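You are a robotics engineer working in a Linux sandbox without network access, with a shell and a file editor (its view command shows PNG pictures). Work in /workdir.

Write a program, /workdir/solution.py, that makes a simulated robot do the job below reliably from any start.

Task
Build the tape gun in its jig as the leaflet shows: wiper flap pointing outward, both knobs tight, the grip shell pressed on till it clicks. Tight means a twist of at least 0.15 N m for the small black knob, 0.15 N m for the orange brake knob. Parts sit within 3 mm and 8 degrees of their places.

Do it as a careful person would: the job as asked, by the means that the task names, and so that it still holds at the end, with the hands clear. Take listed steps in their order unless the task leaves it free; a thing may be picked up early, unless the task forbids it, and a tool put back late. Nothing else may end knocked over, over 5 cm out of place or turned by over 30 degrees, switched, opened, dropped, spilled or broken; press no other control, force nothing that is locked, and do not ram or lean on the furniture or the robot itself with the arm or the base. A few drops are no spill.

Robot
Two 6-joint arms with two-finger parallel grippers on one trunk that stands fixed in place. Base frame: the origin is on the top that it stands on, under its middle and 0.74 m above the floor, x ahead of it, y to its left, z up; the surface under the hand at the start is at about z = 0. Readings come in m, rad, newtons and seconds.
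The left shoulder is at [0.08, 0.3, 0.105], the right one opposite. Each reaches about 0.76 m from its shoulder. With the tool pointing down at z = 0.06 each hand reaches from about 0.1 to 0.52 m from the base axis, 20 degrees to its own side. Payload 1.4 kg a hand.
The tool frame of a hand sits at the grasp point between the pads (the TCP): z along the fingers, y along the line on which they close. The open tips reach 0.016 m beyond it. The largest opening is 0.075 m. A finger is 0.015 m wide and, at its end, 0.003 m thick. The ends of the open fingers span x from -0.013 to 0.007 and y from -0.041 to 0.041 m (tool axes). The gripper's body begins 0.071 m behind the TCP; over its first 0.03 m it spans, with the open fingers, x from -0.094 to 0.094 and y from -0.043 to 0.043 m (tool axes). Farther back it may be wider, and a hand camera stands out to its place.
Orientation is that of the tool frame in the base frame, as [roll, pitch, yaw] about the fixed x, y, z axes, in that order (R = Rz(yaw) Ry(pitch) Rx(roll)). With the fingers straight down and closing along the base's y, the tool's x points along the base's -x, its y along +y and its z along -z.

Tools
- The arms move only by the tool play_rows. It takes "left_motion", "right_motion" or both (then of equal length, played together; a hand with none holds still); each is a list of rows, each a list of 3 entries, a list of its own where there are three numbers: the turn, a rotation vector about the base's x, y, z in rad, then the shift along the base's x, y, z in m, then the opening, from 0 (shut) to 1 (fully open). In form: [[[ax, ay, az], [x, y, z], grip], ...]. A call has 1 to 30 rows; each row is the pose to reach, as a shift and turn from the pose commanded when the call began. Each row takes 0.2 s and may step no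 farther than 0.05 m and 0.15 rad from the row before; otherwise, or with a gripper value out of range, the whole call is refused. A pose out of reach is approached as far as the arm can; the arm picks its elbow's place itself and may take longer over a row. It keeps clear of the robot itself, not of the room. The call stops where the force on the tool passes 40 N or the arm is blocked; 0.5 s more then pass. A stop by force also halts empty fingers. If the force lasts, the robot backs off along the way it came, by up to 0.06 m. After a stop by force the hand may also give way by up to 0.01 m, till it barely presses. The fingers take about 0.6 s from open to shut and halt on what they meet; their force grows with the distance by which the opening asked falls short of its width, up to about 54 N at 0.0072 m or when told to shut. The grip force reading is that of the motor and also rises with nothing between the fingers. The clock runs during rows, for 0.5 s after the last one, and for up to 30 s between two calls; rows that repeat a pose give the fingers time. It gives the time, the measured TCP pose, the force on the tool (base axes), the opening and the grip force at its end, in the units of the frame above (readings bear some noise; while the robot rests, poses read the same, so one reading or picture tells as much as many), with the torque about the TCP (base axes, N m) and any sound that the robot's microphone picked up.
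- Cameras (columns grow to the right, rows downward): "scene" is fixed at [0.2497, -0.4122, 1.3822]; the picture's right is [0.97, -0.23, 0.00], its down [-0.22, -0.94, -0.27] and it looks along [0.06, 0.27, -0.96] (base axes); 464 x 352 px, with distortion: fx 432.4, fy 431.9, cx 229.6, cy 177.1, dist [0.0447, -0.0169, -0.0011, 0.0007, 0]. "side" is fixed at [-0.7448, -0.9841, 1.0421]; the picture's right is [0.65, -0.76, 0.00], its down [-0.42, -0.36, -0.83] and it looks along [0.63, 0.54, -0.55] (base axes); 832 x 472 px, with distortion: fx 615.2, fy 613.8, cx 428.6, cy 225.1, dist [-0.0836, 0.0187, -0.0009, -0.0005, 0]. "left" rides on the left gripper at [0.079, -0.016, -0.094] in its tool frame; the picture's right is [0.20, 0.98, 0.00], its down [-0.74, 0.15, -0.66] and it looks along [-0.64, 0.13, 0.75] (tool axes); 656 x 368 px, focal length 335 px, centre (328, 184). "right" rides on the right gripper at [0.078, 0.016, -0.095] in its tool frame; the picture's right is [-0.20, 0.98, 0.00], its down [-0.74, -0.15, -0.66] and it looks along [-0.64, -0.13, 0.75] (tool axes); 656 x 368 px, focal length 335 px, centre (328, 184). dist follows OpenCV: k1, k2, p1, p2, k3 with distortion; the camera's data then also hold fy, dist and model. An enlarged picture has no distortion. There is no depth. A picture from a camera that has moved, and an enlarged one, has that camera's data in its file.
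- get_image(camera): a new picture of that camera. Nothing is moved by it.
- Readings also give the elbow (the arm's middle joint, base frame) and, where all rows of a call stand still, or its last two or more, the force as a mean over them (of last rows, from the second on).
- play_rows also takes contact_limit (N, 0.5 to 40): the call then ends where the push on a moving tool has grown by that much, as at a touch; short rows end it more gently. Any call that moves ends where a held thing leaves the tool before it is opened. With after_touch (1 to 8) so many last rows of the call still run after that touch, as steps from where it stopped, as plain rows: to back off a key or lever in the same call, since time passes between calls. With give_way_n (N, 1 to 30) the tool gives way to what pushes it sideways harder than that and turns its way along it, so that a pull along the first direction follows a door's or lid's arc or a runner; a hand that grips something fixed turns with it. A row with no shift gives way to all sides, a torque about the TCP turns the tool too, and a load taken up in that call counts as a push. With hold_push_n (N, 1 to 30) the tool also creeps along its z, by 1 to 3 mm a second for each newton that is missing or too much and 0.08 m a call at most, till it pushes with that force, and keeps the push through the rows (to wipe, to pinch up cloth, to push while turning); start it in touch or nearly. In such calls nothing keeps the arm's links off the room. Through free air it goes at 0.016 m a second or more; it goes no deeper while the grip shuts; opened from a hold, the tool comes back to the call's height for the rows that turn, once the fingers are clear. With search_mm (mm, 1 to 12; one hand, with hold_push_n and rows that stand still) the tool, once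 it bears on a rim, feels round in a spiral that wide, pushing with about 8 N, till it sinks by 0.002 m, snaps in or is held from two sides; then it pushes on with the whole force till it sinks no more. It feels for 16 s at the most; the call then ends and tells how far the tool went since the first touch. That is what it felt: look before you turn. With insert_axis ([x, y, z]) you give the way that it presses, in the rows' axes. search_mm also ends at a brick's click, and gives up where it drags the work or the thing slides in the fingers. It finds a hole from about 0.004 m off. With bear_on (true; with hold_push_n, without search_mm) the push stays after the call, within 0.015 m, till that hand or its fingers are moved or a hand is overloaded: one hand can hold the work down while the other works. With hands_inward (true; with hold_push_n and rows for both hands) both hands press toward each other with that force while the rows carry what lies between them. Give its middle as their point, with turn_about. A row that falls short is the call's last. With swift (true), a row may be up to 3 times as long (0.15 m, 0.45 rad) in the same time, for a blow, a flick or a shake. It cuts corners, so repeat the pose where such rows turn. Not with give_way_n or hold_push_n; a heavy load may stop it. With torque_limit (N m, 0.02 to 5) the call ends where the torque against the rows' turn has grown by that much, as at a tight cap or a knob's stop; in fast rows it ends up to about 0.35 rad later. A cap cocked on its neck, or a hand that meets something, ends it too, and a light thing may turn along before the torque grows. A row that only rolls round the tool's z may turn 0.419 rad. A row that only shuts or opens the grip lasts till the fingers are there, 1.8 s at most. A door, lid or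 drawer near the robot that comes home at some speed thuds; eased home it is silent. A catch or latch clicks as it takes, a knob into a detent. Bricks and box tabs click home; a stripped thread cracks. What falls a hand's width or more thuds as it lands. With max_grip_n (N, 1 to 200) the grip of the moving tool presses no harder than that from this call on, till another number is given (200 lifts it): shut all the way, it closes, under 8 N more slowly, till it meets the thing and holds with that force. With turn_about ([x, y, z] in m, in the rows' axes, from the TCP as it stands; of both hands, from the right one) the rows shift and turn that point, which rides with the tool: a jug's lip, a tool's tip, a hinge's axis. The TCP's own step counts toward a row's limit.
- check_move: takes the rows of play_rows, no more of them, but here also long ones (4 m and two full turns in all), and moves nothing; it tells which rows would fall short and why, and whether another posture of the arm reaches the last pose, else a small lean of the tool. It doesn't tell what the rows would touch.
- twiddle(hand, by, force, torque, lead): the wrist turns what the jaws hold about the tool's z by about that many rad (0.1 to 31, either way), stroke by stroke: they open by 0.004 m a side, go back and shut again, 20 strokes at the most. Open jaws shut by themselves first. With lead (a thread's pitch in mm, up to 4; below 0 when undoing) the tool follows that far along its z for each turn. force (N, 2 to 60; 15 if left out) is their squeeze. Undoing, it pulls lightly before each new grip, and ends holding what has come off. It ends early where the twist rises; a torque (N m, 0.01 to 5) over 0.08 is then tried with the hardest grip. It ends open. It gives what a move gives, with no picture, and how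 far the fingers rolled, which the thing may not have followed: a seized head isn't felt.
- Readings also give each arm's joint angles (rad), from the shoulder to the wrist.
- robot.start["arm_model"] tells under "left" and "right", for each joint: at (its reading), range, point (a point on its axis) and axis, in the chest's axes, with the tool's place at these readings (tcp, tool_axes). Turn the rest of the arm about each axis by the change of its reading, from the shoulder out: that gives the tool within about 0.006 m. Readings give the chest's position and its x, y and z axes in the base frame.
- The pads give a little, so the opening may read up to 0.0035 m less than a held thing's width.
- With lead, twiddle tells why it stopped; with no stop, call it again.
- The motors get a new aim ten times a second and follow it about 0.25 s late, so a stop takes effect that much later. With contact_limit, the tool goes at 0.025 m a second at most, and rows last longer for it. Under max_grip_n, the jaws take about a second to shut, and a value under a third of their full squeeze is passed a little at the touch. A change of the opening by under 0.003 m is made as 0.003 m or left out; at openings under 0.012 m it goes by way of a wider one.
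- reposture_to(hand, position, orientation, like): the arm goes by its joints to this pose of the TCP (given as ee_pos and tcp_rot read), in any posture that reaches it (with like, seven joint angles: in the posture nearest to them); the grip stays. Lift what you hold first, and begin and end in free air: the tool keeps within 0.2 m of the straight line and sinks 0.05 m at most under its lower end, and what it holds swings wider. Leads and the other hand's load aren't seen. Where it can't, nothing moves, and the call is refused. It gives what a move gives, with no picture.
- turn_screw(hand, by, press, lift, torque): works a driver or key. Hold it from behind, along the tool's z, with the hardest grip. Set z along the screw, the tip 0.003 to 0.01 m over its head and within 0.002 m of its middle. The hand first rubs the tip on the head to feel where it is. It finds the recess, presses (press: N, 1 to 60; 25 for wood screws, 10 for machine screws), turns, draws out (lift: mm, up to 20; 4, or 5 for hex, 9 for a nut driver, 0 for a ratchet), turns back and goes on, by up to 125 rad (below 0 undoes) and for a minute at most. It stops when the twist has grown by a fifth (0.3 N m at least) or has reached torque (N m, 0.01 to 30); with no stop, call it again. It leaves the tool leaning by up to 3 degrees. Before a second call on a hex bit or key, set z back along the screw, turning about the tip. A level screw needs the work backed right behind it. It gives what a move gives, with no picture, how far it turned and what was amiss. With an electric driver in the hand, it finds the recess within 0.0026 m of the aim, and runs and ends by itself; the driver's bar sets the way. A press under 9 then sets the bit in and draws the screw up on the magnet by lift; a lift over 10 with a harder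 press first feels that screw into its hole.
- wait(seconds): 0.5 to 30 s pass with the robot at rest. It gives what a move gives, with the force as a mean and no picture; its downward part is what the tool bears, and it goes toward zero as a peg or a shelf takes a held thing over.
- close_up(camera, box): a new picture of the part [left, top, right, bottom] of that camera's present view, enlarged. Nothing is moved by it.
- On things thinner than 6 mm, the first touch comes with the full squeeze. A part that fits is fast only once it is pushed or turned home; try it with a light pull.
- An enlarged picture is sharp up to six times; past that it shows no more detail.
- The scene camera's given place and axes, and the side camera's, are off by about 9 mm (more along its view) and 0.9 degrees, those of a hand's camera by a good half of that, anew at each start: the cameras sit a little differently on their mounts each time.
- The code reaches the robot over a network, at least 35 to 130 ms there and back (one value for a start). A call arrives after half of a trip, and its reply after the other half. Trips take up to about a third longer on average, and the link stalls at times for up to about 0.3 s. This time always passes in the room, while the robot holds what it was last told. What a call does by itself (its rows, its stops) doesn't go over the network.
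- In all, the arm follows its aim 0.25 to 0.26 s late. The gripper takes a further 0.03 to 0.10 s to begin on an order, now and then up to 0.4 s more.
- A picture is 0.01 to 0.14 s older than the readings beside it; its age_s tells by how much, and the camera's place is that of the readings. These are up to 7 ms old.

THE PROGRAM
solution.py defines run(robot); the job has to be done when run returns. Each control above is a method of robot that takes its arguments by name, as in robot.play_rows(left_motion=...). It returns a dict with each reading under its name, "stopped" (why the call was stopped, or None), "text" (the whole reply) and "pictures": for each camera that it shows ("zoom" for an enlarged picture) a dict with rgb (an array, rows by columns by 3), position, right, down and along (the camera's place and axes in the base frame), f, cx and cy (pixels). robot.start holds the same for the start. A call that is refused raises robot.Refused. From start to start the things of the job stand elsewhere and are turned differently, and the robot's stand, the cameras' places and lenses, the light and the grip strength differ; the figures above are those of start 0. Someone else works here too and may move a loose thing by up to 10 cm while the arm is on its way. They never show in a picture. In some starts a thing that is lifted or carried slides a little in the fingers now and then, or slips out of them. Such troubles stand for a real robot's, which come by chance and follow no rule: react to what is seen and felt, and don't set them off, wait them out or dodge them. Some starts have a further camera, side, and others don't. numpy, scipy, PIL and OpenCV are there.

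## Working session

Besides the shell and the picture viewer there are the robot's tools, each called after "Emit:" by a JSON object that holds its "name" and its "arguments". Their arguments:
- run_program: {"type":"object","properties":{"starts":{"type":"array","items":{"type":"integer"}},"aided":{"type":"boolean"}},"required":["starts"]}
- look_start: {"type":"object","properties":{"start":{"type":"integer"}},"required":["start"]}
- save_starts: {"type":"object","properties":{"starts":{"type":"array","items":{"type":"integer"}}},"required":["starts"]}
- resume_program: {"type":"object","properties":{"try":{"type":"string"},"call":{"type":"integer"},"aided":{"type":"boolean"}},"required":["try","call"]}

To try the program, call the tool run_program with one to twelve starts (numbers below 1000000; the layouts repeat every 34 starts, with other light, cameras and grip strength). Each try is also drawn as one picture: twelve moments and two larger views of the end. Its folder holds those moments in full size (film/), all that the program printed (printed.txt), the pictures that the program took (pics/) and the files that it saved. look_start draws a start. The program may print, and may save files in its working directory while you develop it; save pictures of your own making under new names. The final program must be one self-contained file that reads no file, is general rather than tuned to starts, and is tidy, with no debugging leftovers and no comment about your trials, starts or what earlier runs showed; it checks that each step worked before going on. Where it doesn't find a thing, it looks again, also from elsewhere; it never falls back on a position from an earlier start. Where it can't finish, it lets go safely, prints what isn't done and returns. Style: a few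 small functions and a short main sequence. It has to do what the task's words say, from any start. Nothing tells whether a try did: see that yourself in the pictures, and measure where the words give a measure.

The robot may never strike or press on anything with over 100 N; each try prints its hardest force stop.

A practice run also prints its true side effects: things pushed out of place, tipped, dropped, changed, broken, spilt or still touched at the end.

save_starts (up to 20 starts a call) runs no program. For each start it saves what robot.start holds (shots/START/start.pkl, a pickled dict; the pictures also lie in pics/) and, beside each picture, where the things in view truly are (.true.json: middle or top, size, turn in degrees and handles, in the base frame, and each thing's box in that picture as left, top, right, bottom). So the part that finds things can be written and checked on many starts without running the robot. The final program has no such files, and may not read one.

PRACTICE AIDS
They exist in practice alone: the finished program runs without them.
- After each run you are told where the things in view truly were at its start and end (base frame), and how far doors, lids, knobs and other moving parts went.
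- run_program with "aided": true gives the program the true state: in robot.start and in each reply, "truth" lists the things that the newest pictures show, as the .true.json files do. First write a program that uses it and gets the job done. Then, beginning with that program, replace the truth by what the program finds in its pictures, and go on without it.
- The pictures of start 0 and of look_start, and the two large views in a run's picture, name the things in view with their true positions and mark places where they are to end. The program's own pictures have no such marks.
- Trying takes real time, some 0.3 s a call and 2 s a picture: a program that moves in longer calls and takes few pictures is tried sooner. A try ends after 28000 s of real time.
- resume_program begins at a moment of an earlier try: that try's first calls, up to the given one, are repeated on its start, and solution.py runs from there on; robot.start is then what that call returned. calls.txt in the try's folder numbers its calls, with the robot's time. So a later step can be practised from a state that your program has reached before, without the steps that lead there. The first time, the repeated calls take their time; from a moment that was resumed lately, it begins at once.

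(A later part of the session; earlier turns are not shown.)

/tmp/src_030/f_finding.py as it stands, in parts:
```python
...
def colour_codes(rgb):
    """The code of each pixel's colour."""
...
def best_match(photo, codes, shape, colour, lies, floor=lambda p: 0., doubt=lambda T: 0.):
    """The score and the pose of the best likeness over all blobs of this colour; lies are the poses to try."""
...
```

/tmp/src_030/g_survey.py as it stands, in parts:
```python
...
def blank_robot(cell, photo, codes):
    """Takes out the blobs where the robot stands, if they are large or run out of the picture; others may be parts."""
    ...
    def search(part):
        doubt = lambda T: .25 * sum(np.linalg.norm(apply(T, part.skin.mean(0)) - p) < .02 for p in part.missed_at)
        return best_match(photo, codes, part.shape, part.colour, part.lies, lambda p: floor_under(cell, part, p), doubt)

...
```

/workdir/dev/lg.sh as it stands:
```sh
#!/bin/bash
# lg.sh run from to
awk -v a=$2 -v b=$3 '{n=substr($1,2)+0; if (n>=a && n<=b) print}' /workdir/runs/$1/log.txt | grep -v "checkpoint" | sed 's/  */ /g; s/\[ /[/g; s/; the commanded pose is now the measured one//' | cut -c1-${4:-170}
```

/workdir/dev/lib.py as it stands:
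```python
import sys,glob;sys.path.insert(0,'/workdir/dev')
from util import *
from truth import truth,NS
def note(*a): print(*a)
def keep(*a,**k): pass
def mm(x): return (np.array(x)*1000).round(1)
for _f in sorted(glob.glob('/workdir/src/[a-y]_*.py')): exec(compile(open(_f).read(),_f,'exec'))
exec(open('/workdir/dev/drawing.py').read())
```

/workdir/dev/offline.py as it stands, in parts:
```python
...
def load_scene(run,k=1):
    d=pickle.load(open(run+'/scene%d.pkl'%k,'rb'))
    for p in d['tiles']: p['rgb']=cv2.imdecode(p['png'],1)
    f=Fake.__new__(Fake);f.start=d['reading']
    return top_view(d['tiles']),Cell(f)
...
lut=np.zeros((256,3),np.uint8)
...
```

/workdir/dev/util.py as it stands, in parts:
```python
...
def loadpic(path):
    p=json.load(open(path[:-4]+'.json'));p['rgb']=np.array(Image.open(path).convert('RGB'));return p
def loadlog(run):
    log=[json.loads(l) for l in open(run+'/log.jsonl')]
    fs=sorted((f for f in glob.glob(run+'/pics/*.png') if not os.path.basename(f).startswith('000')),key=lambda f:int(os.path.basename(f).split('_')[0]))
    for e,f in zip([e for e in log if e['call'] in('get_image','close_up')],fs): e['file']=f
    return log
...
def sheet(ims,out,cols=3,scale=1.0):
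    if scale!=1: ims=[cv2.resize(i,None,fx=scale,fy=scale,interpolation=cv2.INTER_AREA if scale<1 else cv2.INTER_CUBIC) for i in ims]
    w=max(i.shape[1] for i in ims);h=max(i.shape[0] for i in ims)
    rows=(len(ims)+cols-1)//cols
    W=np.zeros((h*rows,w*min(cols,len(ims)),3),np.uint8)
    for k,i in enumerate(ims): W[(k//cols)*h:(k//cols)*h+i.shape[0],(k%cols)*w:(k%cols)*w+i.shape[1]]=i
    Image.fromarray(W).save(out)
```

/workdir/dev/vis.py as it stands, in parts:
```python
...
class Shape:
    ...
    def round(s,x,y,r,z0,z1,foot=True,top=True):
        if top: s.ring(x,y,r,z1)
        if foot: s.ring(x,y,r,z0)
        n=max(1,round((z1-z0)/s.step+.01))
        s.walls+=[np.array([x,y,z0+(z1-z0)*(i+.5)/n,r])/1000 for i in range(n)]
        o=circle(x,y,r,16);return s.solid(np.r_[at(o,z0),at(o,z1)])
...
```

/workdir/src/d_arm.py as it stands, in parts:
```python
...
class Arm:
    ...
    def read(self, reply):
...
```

Emit:
{"name": "run_program", "arguments": {"starts": [153,154,159,167,140,136,138,141,143,144,146,147]}}

```text
start 153: the program ran to its end; ended at 1615 s after 706 calls; force stops 0; side effects: none; picture: runs/031_start153/film.png
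truly, at the start (base frame, m): pressure roller middle [0.522, -0.007, 0.025], turned -6.0 degrees; guide roller middle [0.498, 0.042, 0.025], turned 2.0 degrees; tape wiper middle [0.303, 0.109, 0.025], turned -9.0 degrees; roller cover middle [0.413, 0.04, 0.02], turned -90.0 degrees; tape hub middle [0.304, -0.468, 0.026], turned 132.0 degrees; small tape roll middle [0.483, -0.384, 0.024], turned -134.0 degrees; retaining disc middle [0.343, -0.355, 0.007], turned 177.0 degrees; small black knob middle [0.259, 0.186, 0.008], turned 18.0 degrees; orange brake knob middle [0.279, -0.55, 0.008], turned 141.0 degrees; grip shell middle [0.493, -0.099, 0.008], turned 108.0 degrees; tape gun frame middle [0.344, -0.184, 0.053], turned 0.0 degrees; tape gun leaflet middle [0.671, -0.1, 0.133], turned -89.0 degrees
truly, at the end (base frame, m): pressure roller middle [0.29, -0.147, 0.04], turned -7.0 degrees; guide roller middle [0.325, -0.158, 0.04], turned -56.0 degrees; tape wiper middle [0.271, -0.103, 0.04], turned 0.0 degrees; roller cover middle [0.305, -0.13, 0.071], turned 0.0 degrees; tape hub middle [0.385, -0.119, 0.041], turned -166.0 degrees; small tape roll middle [0.385, -0.12, 0.042], turned -95.0 degrees; retaining disc middle [0.385, -0.119, 0.073], turned -143.0 degrees; small black knob middle [0.318, -0.104, 0.083], turned -42.0 degrees; orange brake knob middle [0.385, -0.119, 0.088], turned -160.0 degrees; grip shell middle [0.38, -0.233, 0.048], turned -180.0 degrees
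The tape gun is built.

start 154: the program ran to its end; ended at 841 s after 698 calls; force stops 0; side effects: none; picture: runs/031_start154/film.png
truly, at the start (base frame, m): pressure roller middle [0.15, 0.421, 0.025], turned -91.0 degrees; guide roller middle [0.496, 0.534, 0.025], turned -80.0 degrees; tape wiper middle [0.372, 0.528, 0.025], turned -130.0 degrees; roller cover middle [0.413, 0.44, 0.02], turned -90.0 degrees; tape hub middle [0.41, 0.021, 0.026], turned -4.0 degrees; small tape roll middle [0.426, -0.178, 0.024], turned 81.0 degrees; retaining disc middle [0.129, -0.038, 0.007], turned -31.0 degrees; small black knob middle [0.2, 0.295, 0.008], turned 53.0 degrees; orange brake knob middle [0.323, 0.011, 0.008], turned 160.0 degrees; grip shell middle [0.18, 0.074, 0.008], turned -89.0 degrees; tape gun frame middle [0.344, 0.216, 0.053], turned 0.0 degrees
truly, at the end (base frame, m): pressure roller middle [0.15, 0.421, 0.025], turned -91.0 degrees; guide roller middle [0.496, 0.534, 0.025], turned -80.0 degrees; tape wiper middle [0.372, 0.528, 0.025], turned -130.0 degrees; roller cover middle [0.413, 0.44, 0.02], turned -90.0 degrees; tape hub middle [0.41, 0.021, 0.026], turned -4.0 degrees; small tape roll middle [0.426, -0.178, 0.024], turned 81.0 degrees; retaining disc middle [0.129, -0.038, 0.007], turned -31.0 degrees; small black knob middle [0.2, 0.295, 0.008], turned 53.0 degrees; orange brake knob middle [0.323, 0.011, 0.008], turned 160.0 degrees; grip shell middle [0.18, 0.074, 0.008], turned -89.0 degrees; tape gun frame middle [0.344, 0.216, 0.053], turned 0.0 degrees
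Trying anew, since the pressure roller is nowhere to be seen.
Trying anew, since the pressure roller is nowhere to be seen.
Trying anew, since the pressure roller is nowhere to be seen.
Trying anew, since the pressure roller is nowhere to be seen.
Trying anew, since the pressure roller is nowhere to be seen.
Trying anew, since the pressure roller is nowhere to be seen.
Trying anew, since the pressure roller is nowhere to be seen.
Trying anew, since the pressure roller is nowhere to be seen.
Trying anew, since the pressure roller is nowhere to be seen.
Trying anew, since the pressure roller is nowhere to be seen.
Trying anew, since the pressure roller is nowhere to be seen.
Trying anew, since the pressure roller is nowhere to be seen.
Stopped: the pressure roller is not fitted. Not done: pressure roller, guide roller, wiper, cover, black knob, hub, tape roll, retaining disc, orange knob, grip shell.

start 159: the program ran to its end; ended at 1664 s after 738 calls; force stops 0; side effects: none; picture: runs/031_start159/film.png
truly, at the start (base frame, m): pressure roller middle [0.231, 0.252, 0.025], turned -79.0 degrees; guide roller middle [0.126, 0.1, 0.025], turned -143.0 degrees; tape wiper middle [0.445, 0.343, 0.025], turned 78.0 degrees; roller cover middle [0.382, 0.24, 0.019], turned -81.0 degrees; tape hub middle [0.122, -0.02, 0.026], turned 60.0 degrees; small tape roll middle [0.539, -0.145, 0.024], turned -177.0 degrees; retaining disc middle [0.279, -0.337, 0.007], turned -49.0 degrees; small black knob middle [0.518, 0.282, 0.008], turned 125.0 degrees; orange brake knob middle [0.291, -0.205, 0.008], turned 74.0 degrees; grip shell middle [0.548, -0.288, 0.008], turned -175.0 degrees; tape gun frame middle [0.344, 0.016, 0.053], turned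 0.0 degrees; tape gun leaflet middle [0.701, 0.131, 0.133], turned -90.0 degrees
truly, at the end (base frame, m): pressure roller middle [0.29, 0.054, 0.04], turned -130.0 degrees; guide roller middle [0.324, 0.043, 0.04], turned -82.0 degrees; tape wiper middle [0.269, 0.096, 0.04], turned 0.0 degrees; roller cover middle [0.304, 0.07, 0.071], turned 0.0 degrees; tape hub middle [0.385, 0.083, 0.041], turned 135.0 degrees; small tape roll middle [0.386, 0.083, 0.042], turned -97.0 degrees; retaining disc middle [0.385, 0.082, 0.073], turned 102.0 degrees; small black knob middle [0.318, 0.096, 0.083], turned 78.0 degrees; orange brake knob middle [0.385, 0.083, 0.088], turned 81.0 degrees; grip shell middle [0.38, -0.031, 0.048], turned 0.0 degrees
Trying anew, since the pressure roller is not where it was.
The tape gun is built.

start 167: the program ran to its end; ended at 1535 s after 681 calls; force stops 0; side effects: none; picture: runs/031_start167/film.png
truly, at the start (base frame, m): pressure roller middle [0.214, -0.08, 0.025], turned -2.0 degrees; guide roller middle [0.305, -0.384, 0.025], turned 113.0 degrees; tape wiper middle [0.212, 0.101, 0.025], turned 59.0 degrees; roller cover middle [0.413, -0.01, 0.02], turned -90.0 degrees; tape hub middle [0.482, -0.329, 0.026], turned -179.0 degrees; small tape roll middle [0.227, -0.489, 0.024], turned -159.0 degrees; retaining disc middle [0.375, -0.585, 0.007], turned -116.0 degrees; small black knob middle [0.512, 0.095, 0.008], turned 119.0 degrees; orange brake knob middle [0.325, -0.484, 0.008], turned -166.0 degrees; grip shell middle [0.498, -0.11, 0.008], turned 139.0 degrees; tape gun frame middle [0.344, -0.234, 0.053], turned 0.0 degrees; tape gun leaflet middle [0.662, -0.144, 0.133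], turned -90.0 degrees
truly, at the end (base frame, m): pressure roller middle [0.289, -0.196, 0.04], turned -84.0 degrees; guide roller middle [0.325, -0.208, 0.04], turned 123.0 degrees; tape wiper middle [0.27, -0.154, 0.04], turned 0.0 degrees; roller cover middle [0.303, -0.18, 0.071], turned 0.0 degrees; tape hub middle [0.384, -0.168, 0.041], turned -158.0 degrees; small tape roll middle [0.384, -0.168, 0.042], turned -89.0 degrees; retaining disc middle [0.384, -0.168, 0.073], turned -51.0 degrees; small black knob middle [0.318, -0.154, 0.083], turned 77.0 degrees; orange brake knob middle [0.385, -0.168, 0.088], turned -102.0 degrees; grip shell middle [0.38, -0.282, 0.048], turned -180.0 degrees; tape gun frame middle [0.344, -0.234, 0.053], turned 0.0 degrees
The tape gun is built.

start 140: the program ran to its end; ended at 1551 s after 683 calls; force stops 0; side effects: none; picture: runs/031_start140/film.png
truly, at the start (base frame, m): pressure roller middle [0.226, 0.025, 0.025], turned 124.0 degrees; guide roller middle [0.158, 0.06, 0.025], turned -178.0 degrees; tape wiper middle [0.183, -0.104, 0.025], turned 19.0 degrees; roller cover middle [0.418, 0.037, 0.02], turned -91.0 degrees; tape hub middle [0.485, -0.056, 0.026], turned 127.0 degrees; small tape roll middle [0.162, -0.357, 0.024], turned 130.0 degrees; retaining disc middle [0.424, -0.328, 0.007], turned 179.0 degrees; small black knob middle [0.308, 0.122, 0.008], turned 31.0 degrees; orange brake knob middle [0.39, -0.439, 0.008], turned 141.0 degrees; grip shell middle [0.558, -0.441, 0.008], turned 156.0 degrees; tape gun frame middle [0.344, -0.184, 0.053], turned 0.0 degrees; tape gun leaflet middle [0.648, -0.106, 0.133], turned -94.0 degrees
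truly, at the end (base frame, m): pressure roller middle [0.289, -0.146, 0.04], turned 104.0 degrees; guide roller middle [0.324, -0.158, 0.04], turned 104.0 degrees; tape wiper middle [0.27, -0.104, 0.04], turned -1.0 degrees; roller cover middle [0.303, -0.13, 0.071], turned 0.0 degrees; tape hub middle [0.384, -0.118, 0.041], turned 109.0 degrees; small tape roll middle [0.383, -0.118, 0.042], turned 112.0 degrees; retaining disc middle [0.384, -0.118, 0.073], turned -91.0 degrees; small black knob middle [0.318, -0.104, 0.083], turned 17.0 degrees; orange brake knob middle [0.385, -0.118, 0.088], turned -160.0 degrees; grip shell middle [0.38, -0.232, 0.048], turned -180.0 degrees
The tape gun is built.

start 136: the program ran to its end; ended at 1564 s after 669 calls; force stops 0; side effects: none; picture: runs/031_start136/film.png
truly, at the start (base frame, m): pressure roller middle [0.344, 0.298, 0.025], turned -97.0 degrees; guide roller middle [0.196, 0.119, 0.025], turned 70.0 degrees; tape wiper middle [0.352, 0.208, 0.025], turned 45.0 degrees; roller cover middle [0.381, 0.09, 0.019], turned -98.0 degrees; tape hub middle [0.496, -0.359, 0.026], turned -19.0 degrees; small tape roll middle [0.397, -0.345, 0.024], turned -170.0 degrees; retaining disc middle [0.277, -0.422, 0.007], turned 65.0 degrees; small black knob middle [0.508, -0.047, 0.008], turned -37.0 degrees; orange brake knob middle [0.17, -0.155, 0.008], turned -20.0 degrees; grip shell middle [0.496, -0.14, 0.008], turned 88.0 degrees; tape gun frame middle [0.344, -0.134, 0.053], turned 0.0 degrees; tape gun leaflet middle [0.691, -0.159, 0.133], turned -96.0 degrees
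truly, at the end (base frame, m): pressure roller middle [0.29, -0.095, 0.04], turned -167.0 degrees; guide roller middle [0.324, -0.107, 0.04], turned -10.0 degrees; tape wiper middle [0.271, -0.054, 0.04], turned 0.0 degrees; roller cover middle [0.304, -0.079, 0.071], turned 0.0 degrees; tape hub middle [0.385, -0.067, 0.041], turned 19.0 degrees; small tape roll middle [0.384, -0.068, 0.042], turned -131.0 degrees; retaining disc middle [0.385, -0.067, 0.073], turned 25.0 degrees; small black knob middle [0.318, -0.054, 0.083], turned -108.0 degrees; orange brake knob middle [0.385, -0.068, 0.088], turned 19.0 degrees; grip shell middle [0.38, -0.182, 0.048], turned 180.0 degrees
The tape gun is built.

start 138: the program ran to its end; ended at 1987 s after 1086 calls; force stops 0; side effects: gun frame was pushed out of place; picture: runs/031_start138/film.png
truly, at the start (base frame, m): pressure roller middle [0.455, 0.1, 0.025], turned -100.0 degrees; guide roller middle [0.523, -0.301, 0.025], turned 2.0 degrees; tape wiper middle [0.49, -0.196, 0.025], turned 39.0 degrees; roller cover middle [0.413, -0.06, 0.02], turned -90.0 degrees; tape hub middle [0.539, -0.558, 0.026], turned -120.0 degrees; small tape roll middle [0.145, -0.512, 0.024], turned 98.0 degrees; retaining disc middle [0.261, -0.475, 0.007], turned 122.0 degrees; small black knob middle [0.321, 0.035, 0.008], turned -146.0 degrees; orange brake knob middle [0.218, -0.372, 0.008], turned 89.0 degrees; grip shell middle [0.508, -0.387, 0.008], turned -11.0 degrees; tape gun frame middle [0.344, -0.284, 0.053], turned 0.0 degrees
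truly, at the end (base frame, m): pressure roller middle [0.215, -0.498, 0.03], turned -69.0 degrees; guide roller middle [0.243, -0.475, 0.033], turned 52.0 degrees; tape wiper middle [0.17, -0.494, 0.031], turned 60.0 degrees; roller cover middle [0.209, -0.48, 0.063], turned 59.0 degrees; tape hub middle [0.24, -0.402, 0.041], turned -50.0 degrees; small tape roll middle [0.239, -0.403, 0.042], turned -125.0 degrees; retaining disc middle [0.239, -0.405, 0.073], turned -129.0 degrees; small black knob middle [0.193, -0.457, 0.078], turned -104.0 degrees; orange brake knob middle [0.24, -0.407, 0.087], turned 81.0 degrees; grip shell middle [0.52, -0.391, 0.008], turned 168.0 degrees; tape gun frame middle [0.276, -0.472, 0.046], turned 59.0 degrees
Trying anew, since the grip shell slipped out of the fingers.
Trying anew, since the grip shell is not where it was.
Trying anew, since the grip shell is nowhere to be seen.
Trying anew, since the grip shell is not where it was.
Trying anew, since no grasp takes the grip shell to its place.
Trying anew, since the grip shell is not where it was.
Trying anew, since no grasp takes the grip shell to its place.
Trying anew, since the grip shell is not where it was.
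Trying anew, since the grip shell is not where it was.
Trying anew, since the grip shell is not where it was.
Trying anew, since the grip shell is nowhere to be seen.
Stopped: the grip shell is not fitted. Not done: grip shell.

start 141: the program ran to its end; ended at 1669 s after 740 calls; force stops 0; side effects: none; picture: runs/031_start141/film.png
truly, at the start (base frame, m): pressure roller middle [0.388, 0.169, 0.025], turned -61.0 degrees; guide roller middle [0.48, 0.079, 0.025], turned 99.0 degrees; tape wiper middle [0.374, 0.394, 0.025], turned 176.0 degrees; roller cover middle [0.377, 0.24, 0.019], turned -92.0 degrees; tape hub middle [0.284, -0.155, 0.026], turned -65.0 degrees; small tape roll middle [0.531, -0.149, 0.024], turned 96.0 degrees; retaining disc middle [0.183, -0.187, 0.007], turned 23.0 degrees; small black knob middle [0.552, 0.098, 0.008], turned 53.0 degrees; orange brake knob middle [0.223, -0.015, 0.008], turned -35.0 degrees; grip shell middle [0.425, -0.147, 0.008], turned 131.0 degrees; tape gun frame middle [0.344, 0.016, 0.053], turned 0.0 degrees; tape gun leaflet middle [0.705, 0.073, 0.133], turned -90.0 degrees
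truly, at the end (base frame, m): pressure roller middle [0.29, 0.054, 0.04], turned -70.0 degrees; guide roller middle [0.324, 0.042, 0.04], turned 120.0 degrees; tape wiper middle [0.27, 0.096, 0.04], turned 0.0 degrees; roller cover middle [0.304, 0.071, 0.071], turned 0.0 degrees; tape hub middle [0.384, 0.083, 0.041], turned -35.0 degrees; small tape roll middle [0.385, 0.084, 0.042], turned 175.0 degrees; retaining disc middle [0.384, 0.082, 0.073], turned 58.0 degrees; small black knob middle [0.318, 0.096, 0.083], turned 17.0 degrees; orange brake knob middle [0.385, 0.083, 0.088], turned -100.0 degrees; grip shell middle [0.38, -0.032, 0.048], turned -180.0 degrees
The tape gun is built.

start 143: the program ran to its end; ended at 1769 s after 1270 calls; force stops 0; side effects: none; picture: runs/031_start143/film.png
truly, at the start (base frame, m): pressure roller middle [0.4, 0.305, 0.025], turned 45.0 degrees; guide roller middle [0.301, 0.067, 0.025], turned -160.0 degrees; tape wiper middle [0.186, 0.155, 0.025], turned -34.0 degrees; roller cover middle [0.412, 0.14, 0.02], turned -94.0 degrees; tape hub middle [0.165, -0.44, 0.026], turned 39.0 degrees; small tape roll middle [0.49, -0.292, 0.024], turned -96.0 degrees; retaining disc middle [0.201, -0.208, 0.007], turned 12.0 degrees; small black knob middle [0.337, 0.356, 0.008], turned -98.0 degrees; orange brake knob middle [0.466, -0.107, 0.008], turned -35.0 degrees; grip shell middle [0.348, -0.282, 0.008], turned -102.0 degrees; tape gun frame middle [0.344, -0.084, 0.053], turned 0.0 degrees; tape gun leaflet middle [0.701, 0.018, 0.133], turned -90.0 degrees
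truly, at the end (base frame, m): pressure roller middle [0.29, -0.046, 0.04], turned 15.0 degrees; guide roller middle [0.324, -0.059, 0.04], turned 144.0 degrees; tape wiper middle [0.271, -0.005, 0.04], turned 0.0 degrees; roller cover middle [0.304, -0.03, 0.071], turned 0.0 degrees; tape hub middle [0.165, -0.44, 0.026], turned 39.0 degrees; small tape roll middle [0.49, -0.292, 0.024], turned -96.0 degrees; retaining disc middle [0.201, -0.208, 0.007], turned 12.0 degrees; small black knob middle [0.318, -0.004, 0.083], turned -162.0 degrees; orange brake knob middle [0.466, -0.107, 0.008], turned -35.0 degrees; grip shell middle [0.348, -0.282, 0.008], turned -102.0 degrees
Trying anew, since the black knob is not where it was.
Trying anew, since the hub is nowhere to be seen.
Trying anew, since the hub is nowhere to be seen.
Trying anew, since the hub is nowhere to be seen.
Trying anew, since the hub is nowhere to be seen.
Trying anew, since the hub is nowhere to be seen.
Trying anew, since the hub is nowhere to be seen.
Trying anew, since the hub is nowhere to be seen.
Trying anew, since the hub is nowhere to be seen.
Trying anew, since the hub is nowhere to be seen.
Trying anew, since the hub is nowhere to be seen.
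Trying anew, since the hub is nowhere to be seen.
Trying anew, since the hub is nowhere to be seen.
Stopped: the hub is not fitted. Not done: hub, tape roll, retaining disc, orange knob, grip shell.

start 144: the program ran to its end; ended at 1472 s after 664 calls; force stops 0; side effects: none; picture: runs/031_start144/film.png
truly, at the start (base frame, m): pressure roller middle [0.112, -0.11, 0.025], turned -178.0 degrees; guide roller middle [0.381, 0.193, 0.025], turned -94.0 degrees; tape wiper middle [0.387, -0.09, 0.025], turned 160.0 degrees; roller cover middle [0.408, -0.016, 0.02], turned -89.0 degrees; tape hub middle [0.397, -0.538, 0.026], turned -94.0 degrees; small tape roll middle [0.448, -0.433, 0.024], turned 144.0 degrees; retaining disc middle [0.31, -0.597, 0.007], turned 113.0 degrees; small black knob middle [0.232, -0.07, 0.008], turned -36.0 degrees; orange brake knob middle [0.231, -0.274, 0.008], turned 153.0 degrees; grip shell middle [0.513, -0.233, 0.008], turned -119.0 degrees; tape gun frame middle [0.344, -0.234, 0.053], turned 0.0 degrees; tape gun leaflet middle [0.696, -0.107, 0.133], turned -92.0 degrees
truly, at the end (base frame, m): pressure roller middle [0.29, -0.196, 0.04], turned 71.0 degrees; guide roller middle [0.325, -0.208, 0.04], turned -57.0 degrees; tape wiper middle [0.271, -0.155, 0.04], turned 0.0 degrees; roller cover middle [0.304, -0.181, 0.071], turned 0.0 degrees; tape hub middle [0.385, -0.168, 0.041], turned -31.0 degrees; small tape roll middle [0.384, -0.168, 0.042], turned -176.0 degrees; retaining disc middle [0.386, -0.168, 0.073], turned -180.0 degrees; small black knob middle [0.318, -0.154, 0.083], turned -44.0 degrees; orange brake knob middle [0.385, -0.168, 0.088], turned -165.0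 degrees; grip shell middle [0.38, -0.282, 0.048], turned -1.0 degrees; tape gun frame middle [0.344, -0.234, 0.053], turned 0.0 degrees
The tape gun is built.

start 146: the program ran to its end; ended at 1547 s after 680 calls; force stops 0; side effects: none; picture: runs/031_start146/film.png
truly, at the start (base frame, m): pressure roller middle [0.463, 0.324, 0.025], turned -163.0 degrees; guide roller middle [0.126, 0.015, 0.025], turned 43.0 degrees; tape wiper middle [0.453, 0.156, 0.025], turned -135.0 degrees; roller cover middle [0.329, 0.194, 0.019], turned -91.0 degrees; tape hub middle [0.432, 0.045, 0.026], turned 23.0 degrees; small tape roll middle [0.429, -0.188, 0.024], turned -99.0 degrees; retaining disc middle [0.21, -0.217, 0.007], turned 167.0 degrees; small black knob middle [0.128, 0.061, 0.008], turned 51.0 degrees; orange brake knob middle [0.467, -0.258, 0.008], turned -146.0 degrees; grip shell middle [0.467, -0.371, 0.008], turned 141.0 degrees; tape gun frame middle [0.294, -0.034, 0.053], turned 0.0 degrees; tape gun leaflet middle [0.629, -0.045, 0.133], turned -93.0 degrees
truly, at the end (base frame, m): pressure roller middle [0.24, 0.005, 0.04], turned 170.0 degrees; guide roller middle [0.274, -0.008, 0.04], turned 85.0 degrees; tape wiper middle [0.22, 0.046, 0.04], turned 0.0 degrees; roller cover middle [0.254, 0.021, 0.071], turned -1.0 degrees; tape hub middle [0.334, 0.032, 0.041], turned 32.0 degrees; small tape roll middle [0.334, 0.031, 0.042], turned -88.0 degrees; retaining disc middle [0.335, 0.033, 0.073], turned -160.0 degrees; small black knob middle [0.268, 0.046, 0.083], turned -45.0 degrees; orange brake knob middle [0.335, 0.032, 0.088], turned -99.0 degrees; grip shell middle [0.33, -0.082, 0.048],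 turned -180.0 degrees
The tape gun is built.

start 147: the program ran to its end; ended at 1700 s after 744 calls; force stops 0; side effects: none; picture: runs/031_start147/film.png
truly, at the start (base frame, m): pressure roller middle [0.33, 0.352, 0.025], turned 41.0 degrees; guide roller middle [0.214, 0.04, 0.025], turned -179.0 degrees; tape wiper middle [0.267, 0.368, 0.025], turned -166.0 degrees; roller cover middle [0.416, 0.242, 0.02], turned -94.0 degrees; tape hub middle [0.527, -0.04, 0.026], turned -156.0 degrees; small tape roll middle [0.315, -0.325, 0.024], turned 124.0 degrees; retaining disc middle [0.215, -0.157, 0.007], turned -80.0 degrees; small black knob middle [0.528, 0.055, 0.008], turned -25.0 degrees; orange brake knob middle [0.115, -0.114, 0.008], turned 139.0 degrees; grip shell middle [0.413, -0.163, 0.008], turned -120.0 degrees; tape gun frame middle [0.344, 0.016, 0.053], turned 0.0 degrees; tape gun leaflet middle [0.685, 0.154, 0.133], turned -88.0 degrees
truly, at the end (base frame, m): pressure roller middle [0.29, 0.055, 0.04], turned 1.0 degrees; guide roller middle [0.324, 0.042, 0.04], turned -148.0 degrees; tape wiper middle [0.27, 0.096, 0.04], turned 0.0 degrees; roller cover middle [0.305, 0.07, 0.071], turned 0.0 degrees; tape hub middle [0.384, 0.083, 0.041], turned -92.0 degrees; small tape roll middle [0.384, 0.083, 0.042], turned 143.0 degrees; retaining disc middle [0.385, 0.083, 0.073], turned -42.0 degrees; small black knob middle [0.318, 0.096, 0.083], turned 18.0 degrees; orange brake knob middle [0.385, 0.082, 0.088], turned -160.0 degrees; grip shell middle [0.38, -0.032, 0.048], turned 0.0 degrees
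The tape gun is built.
```

```bash
cd /workdir && n=$(grep "grip shell .* cost" runs/031_start138/log.txt | head -1 | sed 's/\[\([0-9]*\)\].*/\1/'); dev/lg.sh 031_start138 $((n-20)) 2000 150 | grep -v "jig share" | head -60
```

```text
[579] stopped: stopped in row 3 (right hand): the torque grew by the amount asked
[579] stroke 0.00 27.7 [0.19, -0.22, 0.04] [0.4 -0.1 0.3]
[583] fit 109 orange knob share 0.75 n 213 d [-0.2 -0. -0.3] z [10.2 6.7 999.9]
[583] tight after 38.4 [-0.2 -0. -0.3] 
[595] grip shell right cost 2.4 [-0. 0. -1.] [-0. -0. -1.]
[599] fit 110 grip shell share 0.92 n 546 d [4.9 -4.2 0.7] z [-27. 6.6 999.6]
[604] shut 29.2 [-0.4 -0.2 0.1 1.6 -1.3 2.9] [0.3 0. -0.7]
[606] stopped: stopped in row 6 (right hand): the held thing left the tool
[606] TROUBLE the grip shell slipped out of the fingers
[619] found grip shell 0.63 [508.2 -389.7 -0. ] 1.0
[619] grip shell right cost 4.8 relay [0.1618 -0.2055 -0.9652] [0.2594 0.0338 -0.9652]
[623] fit 111 grip shell share 0.36 n 590 d [2.2 -3.9 3.3] z [55.7 -6. 998.4]
[623] TROUBLE the grip shell is not where it was
[677] fit 113 grip shell share 0.31 n 627 d [-2.6 -1.2 -13.1] z [255.2 19.1 966.7]
[681] fit 115 grip shell share 0.32 n 519 d [0. 1.6 -12. ] z [-198.8 25.1 979.7]
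[681] TROUBLE the grip shell is nowhere to be seen
[735] fit 117 grip shell share 0.90 n 103 d [0.4 0.5 -17.9] z [39.4 -56.7 997.6]
[735] placed [0.6 -16.9 78.5] 
[735] grip shell right cost 2.1 [-0.0394 0.0567 -0.9976] [-0. -0. -1.]
[739] fit 118 grip shell share 0.29 n 563 d [-0.9 2.3 1.8] z [5.7 -12.7 999.9]
[739] TROUBLE the grip shell is not where it was
[794] fit 120 grip shell share 0.90 n 102 d [5.4 6.5 -27. ] z [117.6 52. 991.7]
[794] placed [8.4 -26. 133.7] 
[798] fit 122 grip shell share 0.89 n 132 d [0.8 -10. -0.1] z [78.1 15.6 996.8]
[798] TROUBLE no grasp takes the grip shell to its place
[815] fit 124 grip shell share 0.86 n 134 d [2.6 -2.7 -21.7] z [135.5 31.7 990.3]
[815] placed [3.7 -20.7 140.5] 
[815] grip shell right cost 5.9 [-0.1272 0.3121 -0.9415] [-0.0048 0.342 -0.9397]
[819] fit 125 grip shell share 0.75 n 145 d [-8.7 -7.6 -3.1] z [242. -105.6 964.5]
[819] grip shell right cost 7.7 relay [-0.0203 0.4298 -0.9027] [0.191 -0.3397 -0.921 ]
[824] fit 126 grip shell share 0.41 n 96 d [-1.5 -26. -1.6] z [375. 7.1 927. ]
[824] TROUBLE the grip shell is not where it was
[879] fit 128 grip shell share 0.88 n 134 d [5.5 -3.5 -26.8] z [110.5 26.5 993.5]
[879] placed [6.5 -25.8 115.3] 
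[883] fit 130 grip shell share 0.89 n 133 d [0.3 0.2 0.6] z [158.7 26.2 987. ]
[883] TROUBLE no grasp takes the grip shell to its place
[900] fit 132 grip shell share 0.91 n 98 d [2.2 10.1 -21.4] z [152.9 -5.6 988.2]
[900] placed [10.3 -20.4 154.1] 
[900] grip shell right cost 6.6 [-0.1352 -0.3367 -0.9319] [0.0048 -0.342 -0.9397]
[904] fit 133 grip shell share 0.27 n 453 d [-4.1 -8.7 6.5] z [197.7 -9.4 980.2]
[904] TROUBLE the grip shell is not where it was
[958] fit 135 grip shell share 0.89 n 100 d [2. 7.9 -21.2] z [148.5 38.1 988.2]
[958] placed [8.1 -20.2 156.1] 
[958] grip shell right cost 6.1 [-0.1363 0.306 -0.9422] [-0.0048 0.342 -0.9397]
[962] fit 136 grip shell share 0.74 n 139 d [-6.5 -14.1 -3. ] z [122.3 64.5 990.4]
[962] grip shell right cost 6.1 [-0.1273 0.2805 -0.9514] [-0.0048 0.342 -0.9397]
[966] fit 137 grip shell share 0.89 n 130 d [0.2 -1.3 -3.4] z [-14.8 35.2 999.3]
[966] grip shell right cost 5.2 [0.0053 0.3086 -0.9512] [-0.0048 0.342 -0.9397]
[970] fit 138 grip shell share 0.72 n 130 d [1.8 -2. -2.4] z [-20.1 -17.4 999.6]
[970] grip shell right cost 4.8 relay [0.0201 0.0174 -0.9996] [0. 0. -1.]
[974] fit 139 grip shell share 0.73 n 126 d [0. -2.2 0.8] z [-7.6 -2.6 1000. ]
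[979] shut 29.8 [1.6 1. -9.4 -14.8 8.2 -2.3] [1. -0.2 3.6]
[980] travel lack 2
[984] fit 140 held share 0.30 n 479 d [10.7 0.5 -3.4 11.9 -55.1 -7.4]
[986] put [5.5 2.5 -3. -6. 19.2 -1.7] [-0.2 0.4 7.9]
[988] stopped: out of reach
[1002] grip shell right cost 1.4 [0.2962 -0.171 -0.9397] [0.0048 -0.342 -0.9397]
[1006] fit 141 grip shell share 0.34 n 512 d [-6.1 9.2 17.9] z [-8.4 -86.3 996.2]
[1006] TROUBLE the grip shell is not where it was
[1019] found grip shell 0.63 [508.1 -389.8 -0. ] 1.0
```

View /workdir/runs/031_start138/film.png

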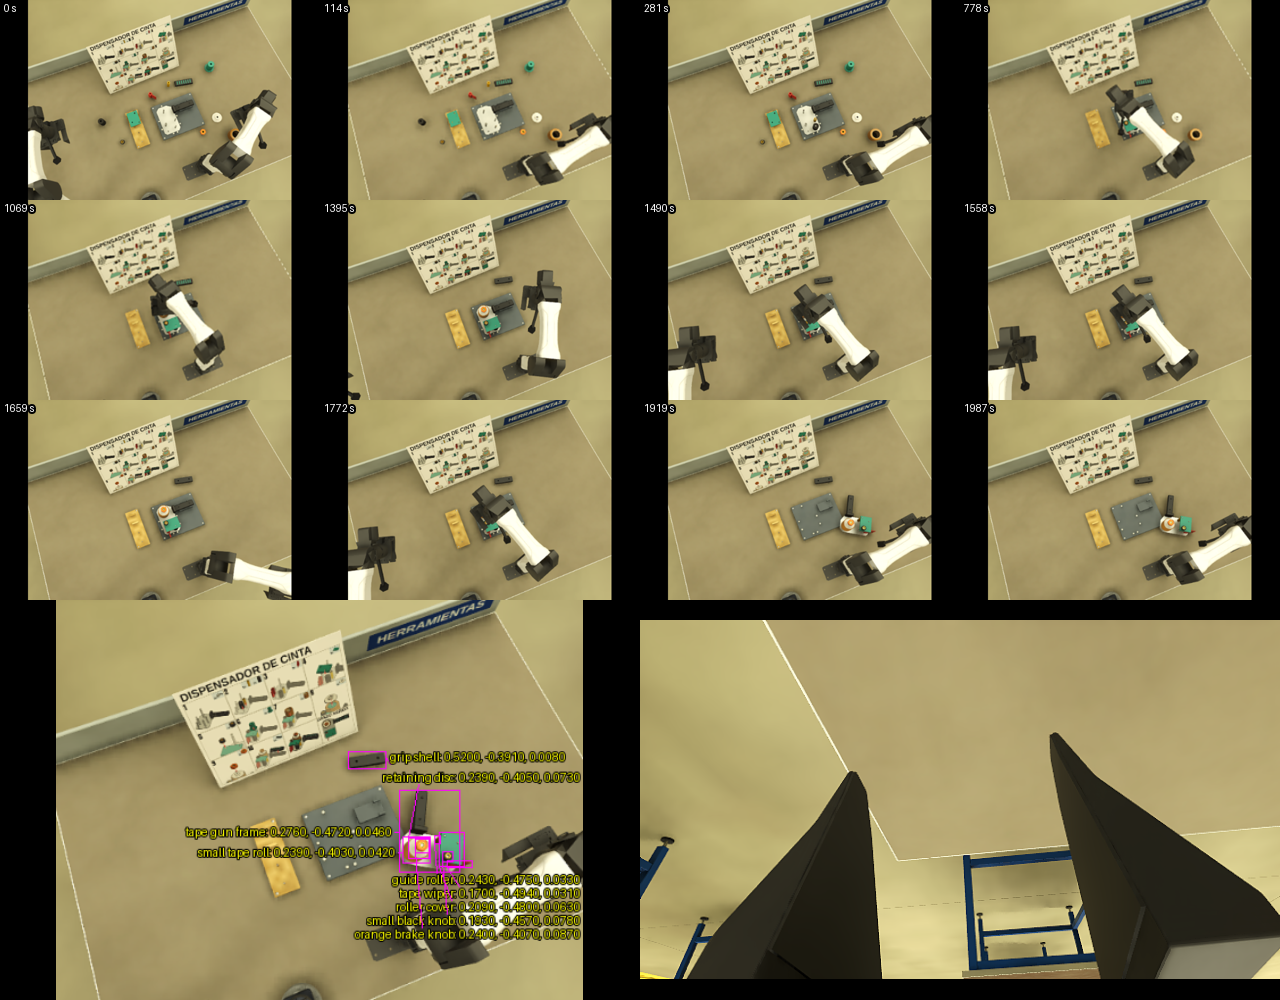

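```bash
cd /workdir && cat > /tmp/a.py <<'E'
exec(open('/workdir/dev/offline.py').read())
rows=[]
for run,ks,sl in (('runs/031_start154',(1,2,3,4),np.s_[600:950,200:600]),('runs/031_start143',(1,2,3,4),np.s_[600:950,1000:1400])):
  ims=[]
  for k in ks:
    photo,cell=load_scene(run,k)
    codes=colour_codes(photo.rgb);blank_robot(cell,photo,codes)
    ims.append(np.vstack([photo.rgb[sl],lut[codes][sl]]))
    p=cell.parts[0 if '154' in run else 5]
    print(k,best_match(photo,codes,p.shape,p.colour,p.lies)[0],[a.q[0].round(2) for a in cell.arms])
  rows.append(np.hstack(ims))
cv2.imwrite('view/a.png',cv2.resize(np.vstack(rows)[...,::-1],None,fx=.75,fy=.75,interpolation=cv2.INTER_AREA))
E
python3 /tmp/a.py; dev/lg.sh 031_start154 100 200 | grep -v "jig share" | head
```

```text
1 0.4872162938117981 [np.float64(1.44), np.float64(-1.44)]
2 0.49398595094680786 [np.float64(0.51), np.float64(-0.5)]
3 0.49461233615875244 [np.float64(2.19), np.float64(-2.2)]
4 0.46440035104751587 [np.float64(-0.3), np.float64(0.3)]
1 0.35761491775512694 [np.float64(1.44), np.float64(-1.44)]
2 0.3569199275970459 [np.float64(0.5), np.float64(-0.51)]
3 0.4109227955341339 [np.float64(2.2), np.float64(-2.2)]
4 0.3564509284496307 [np.float64(-0.3), np.float64(0.3)]
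[146] TROUBLE the pressure roller is nowhere to be seen
[196] TROUBLE the pressure roller is nowhere to be seen
```

View /workdir/view/a.png

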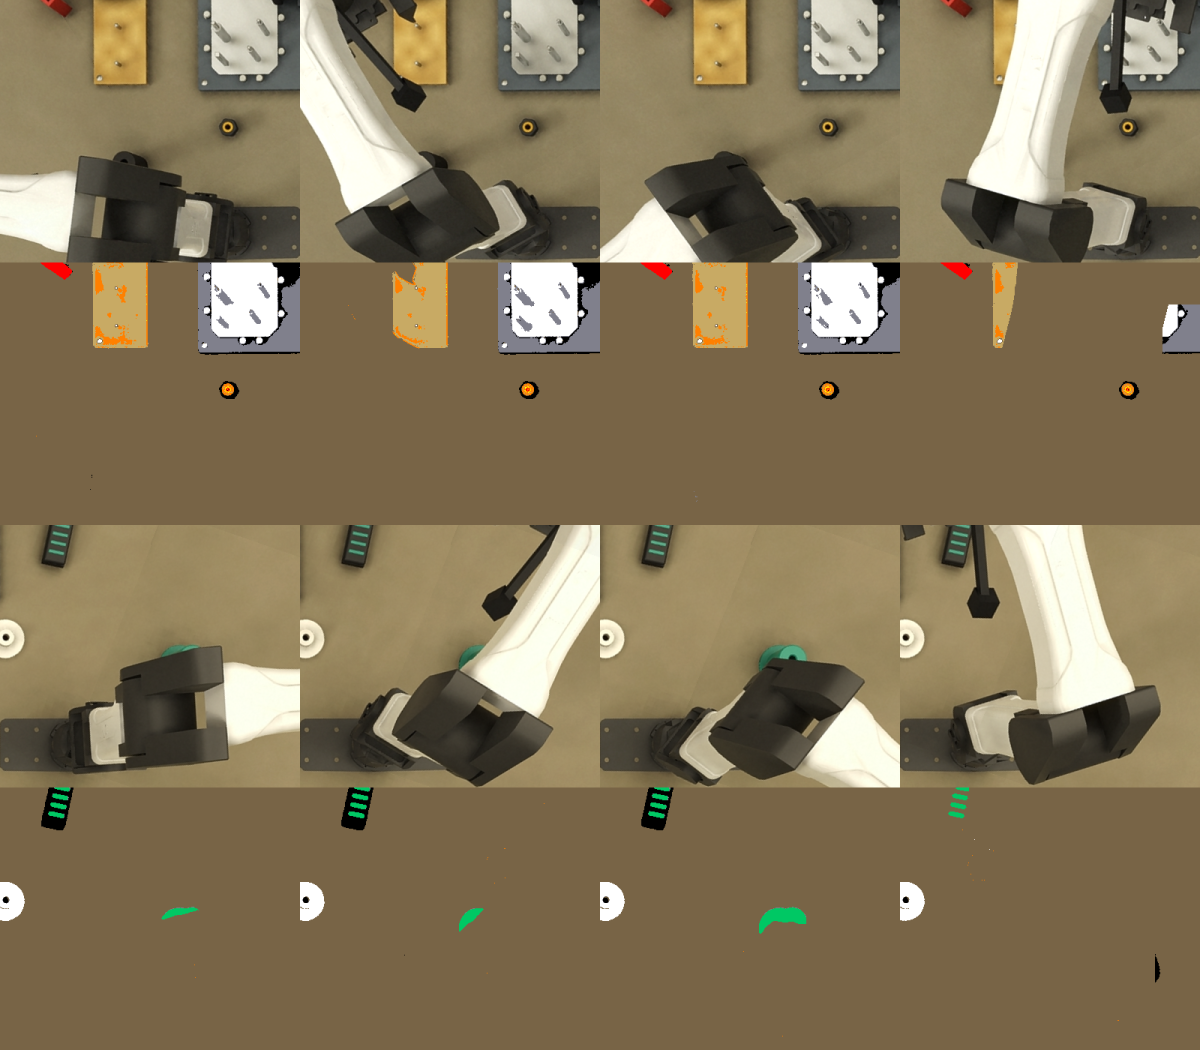

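```bash
cd /workdir && cat dev/util.py | head -40; cat > /tmp/a.py <<'E'
exec(open('/workdir/dev/offline.py').read())
ims=[]
for run,hand,a,b in (('runs/031_start154','left',100,146),('runs/031_start143','right',0,9999)):
    log=loadlog(run)
    if '143' in run:
        import re
        b=int(re.search(r'\[(\d+)\] TROUBLE the hub',open(run+'/log.txt').read())[1]);a=b-40
    es=[e for e in log if e['call']=='get_image' and a<=e['n']<=b and e['kw']['camera']==hand]
    print([e['n'] for e in es])
    for e in es[-8:]:
        p=loadpic(e['file']);ims.append(cv2.resize(p['rgb'][::-1,::-1],None,fx=.55,fy=.55,interpolation=cv2.INTER_AREA))
sheet(ims,'/workdir/view/a.png',4)
E
python3 /tmp/a.py
```

```text
import json,glob,os,sys,pickle
import numpy as np,cv2
from PIL import Image
np.set_printoptions(precision=4,suppress=True,linewidth=170)
def loadpic(path):
    p=json.load(open(path[:-4]+'.json'));p['rgb']=np.array(Image.open(path).convert('RGB'));return p
def loadlog(run):
    log=[json.loads(l) for l in open(run+'/log.jsonl')]
    fs=sorted((f for f in glob.glob(run+'/pics/*.png') if not os.path.basename(f).startswith('000')),key=lambda f:int(os.path.basename(f).split('_')[0]))
    for e,f in zip([e for e in log if e['call'] in('get_image','close_up')],fs): e['file']=f
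    return log
def backproject(p,uv,z):
    d=np.array(p['along'])+np.array(p['right'])*(uv[0]-p['cx'])/p['f']+np.array(p['down'])*(uv[1]-p['cy'])/p['f']
    o=np.array(p['position']);return o+d*(z-o[2])/d[2]
def sheet(ims,out,cols=3,scale=1.0):
    if scale!=1: ims=[cv2.resize(i,None,fx=scale,fy=scale,interpolation=cv2.INTER_AREA if scale<1 else cv2.INTER_CUBIC) for i in ims]
    w=max(i.shape[1] for i in ims);h=max(i.shape[0] for i in ims)
    rows=(len(ims)+cols-1)//cols
    W=np.zeros((h*rows,w*min(cols,len(ims)),3),np.uint8)
    for k,i in enumerate(ims): W[(k//cols)*h:(k//cols)*h+i.shape[0],(k%cols)*w:(k%cols)*w+i.shape[1]]=i
    Image.fromarray(W).save(out)
[]
[]Traceback (most recent call last):
  File "/tmp/a.py", line 12, in <module>
    sheet(ims,'/workdir/view/a.png',4)
    ~~~~~^^^^^^^^^^^^^^^^^^^^^^^^^^^^^
  File "/workdir/dev/util.py", line 17, in sheet
    w=max(i.shape[1] for i in ims);h=max(i.shape[0] for i in ims)
ValueError: max() iterable argument is empty
```

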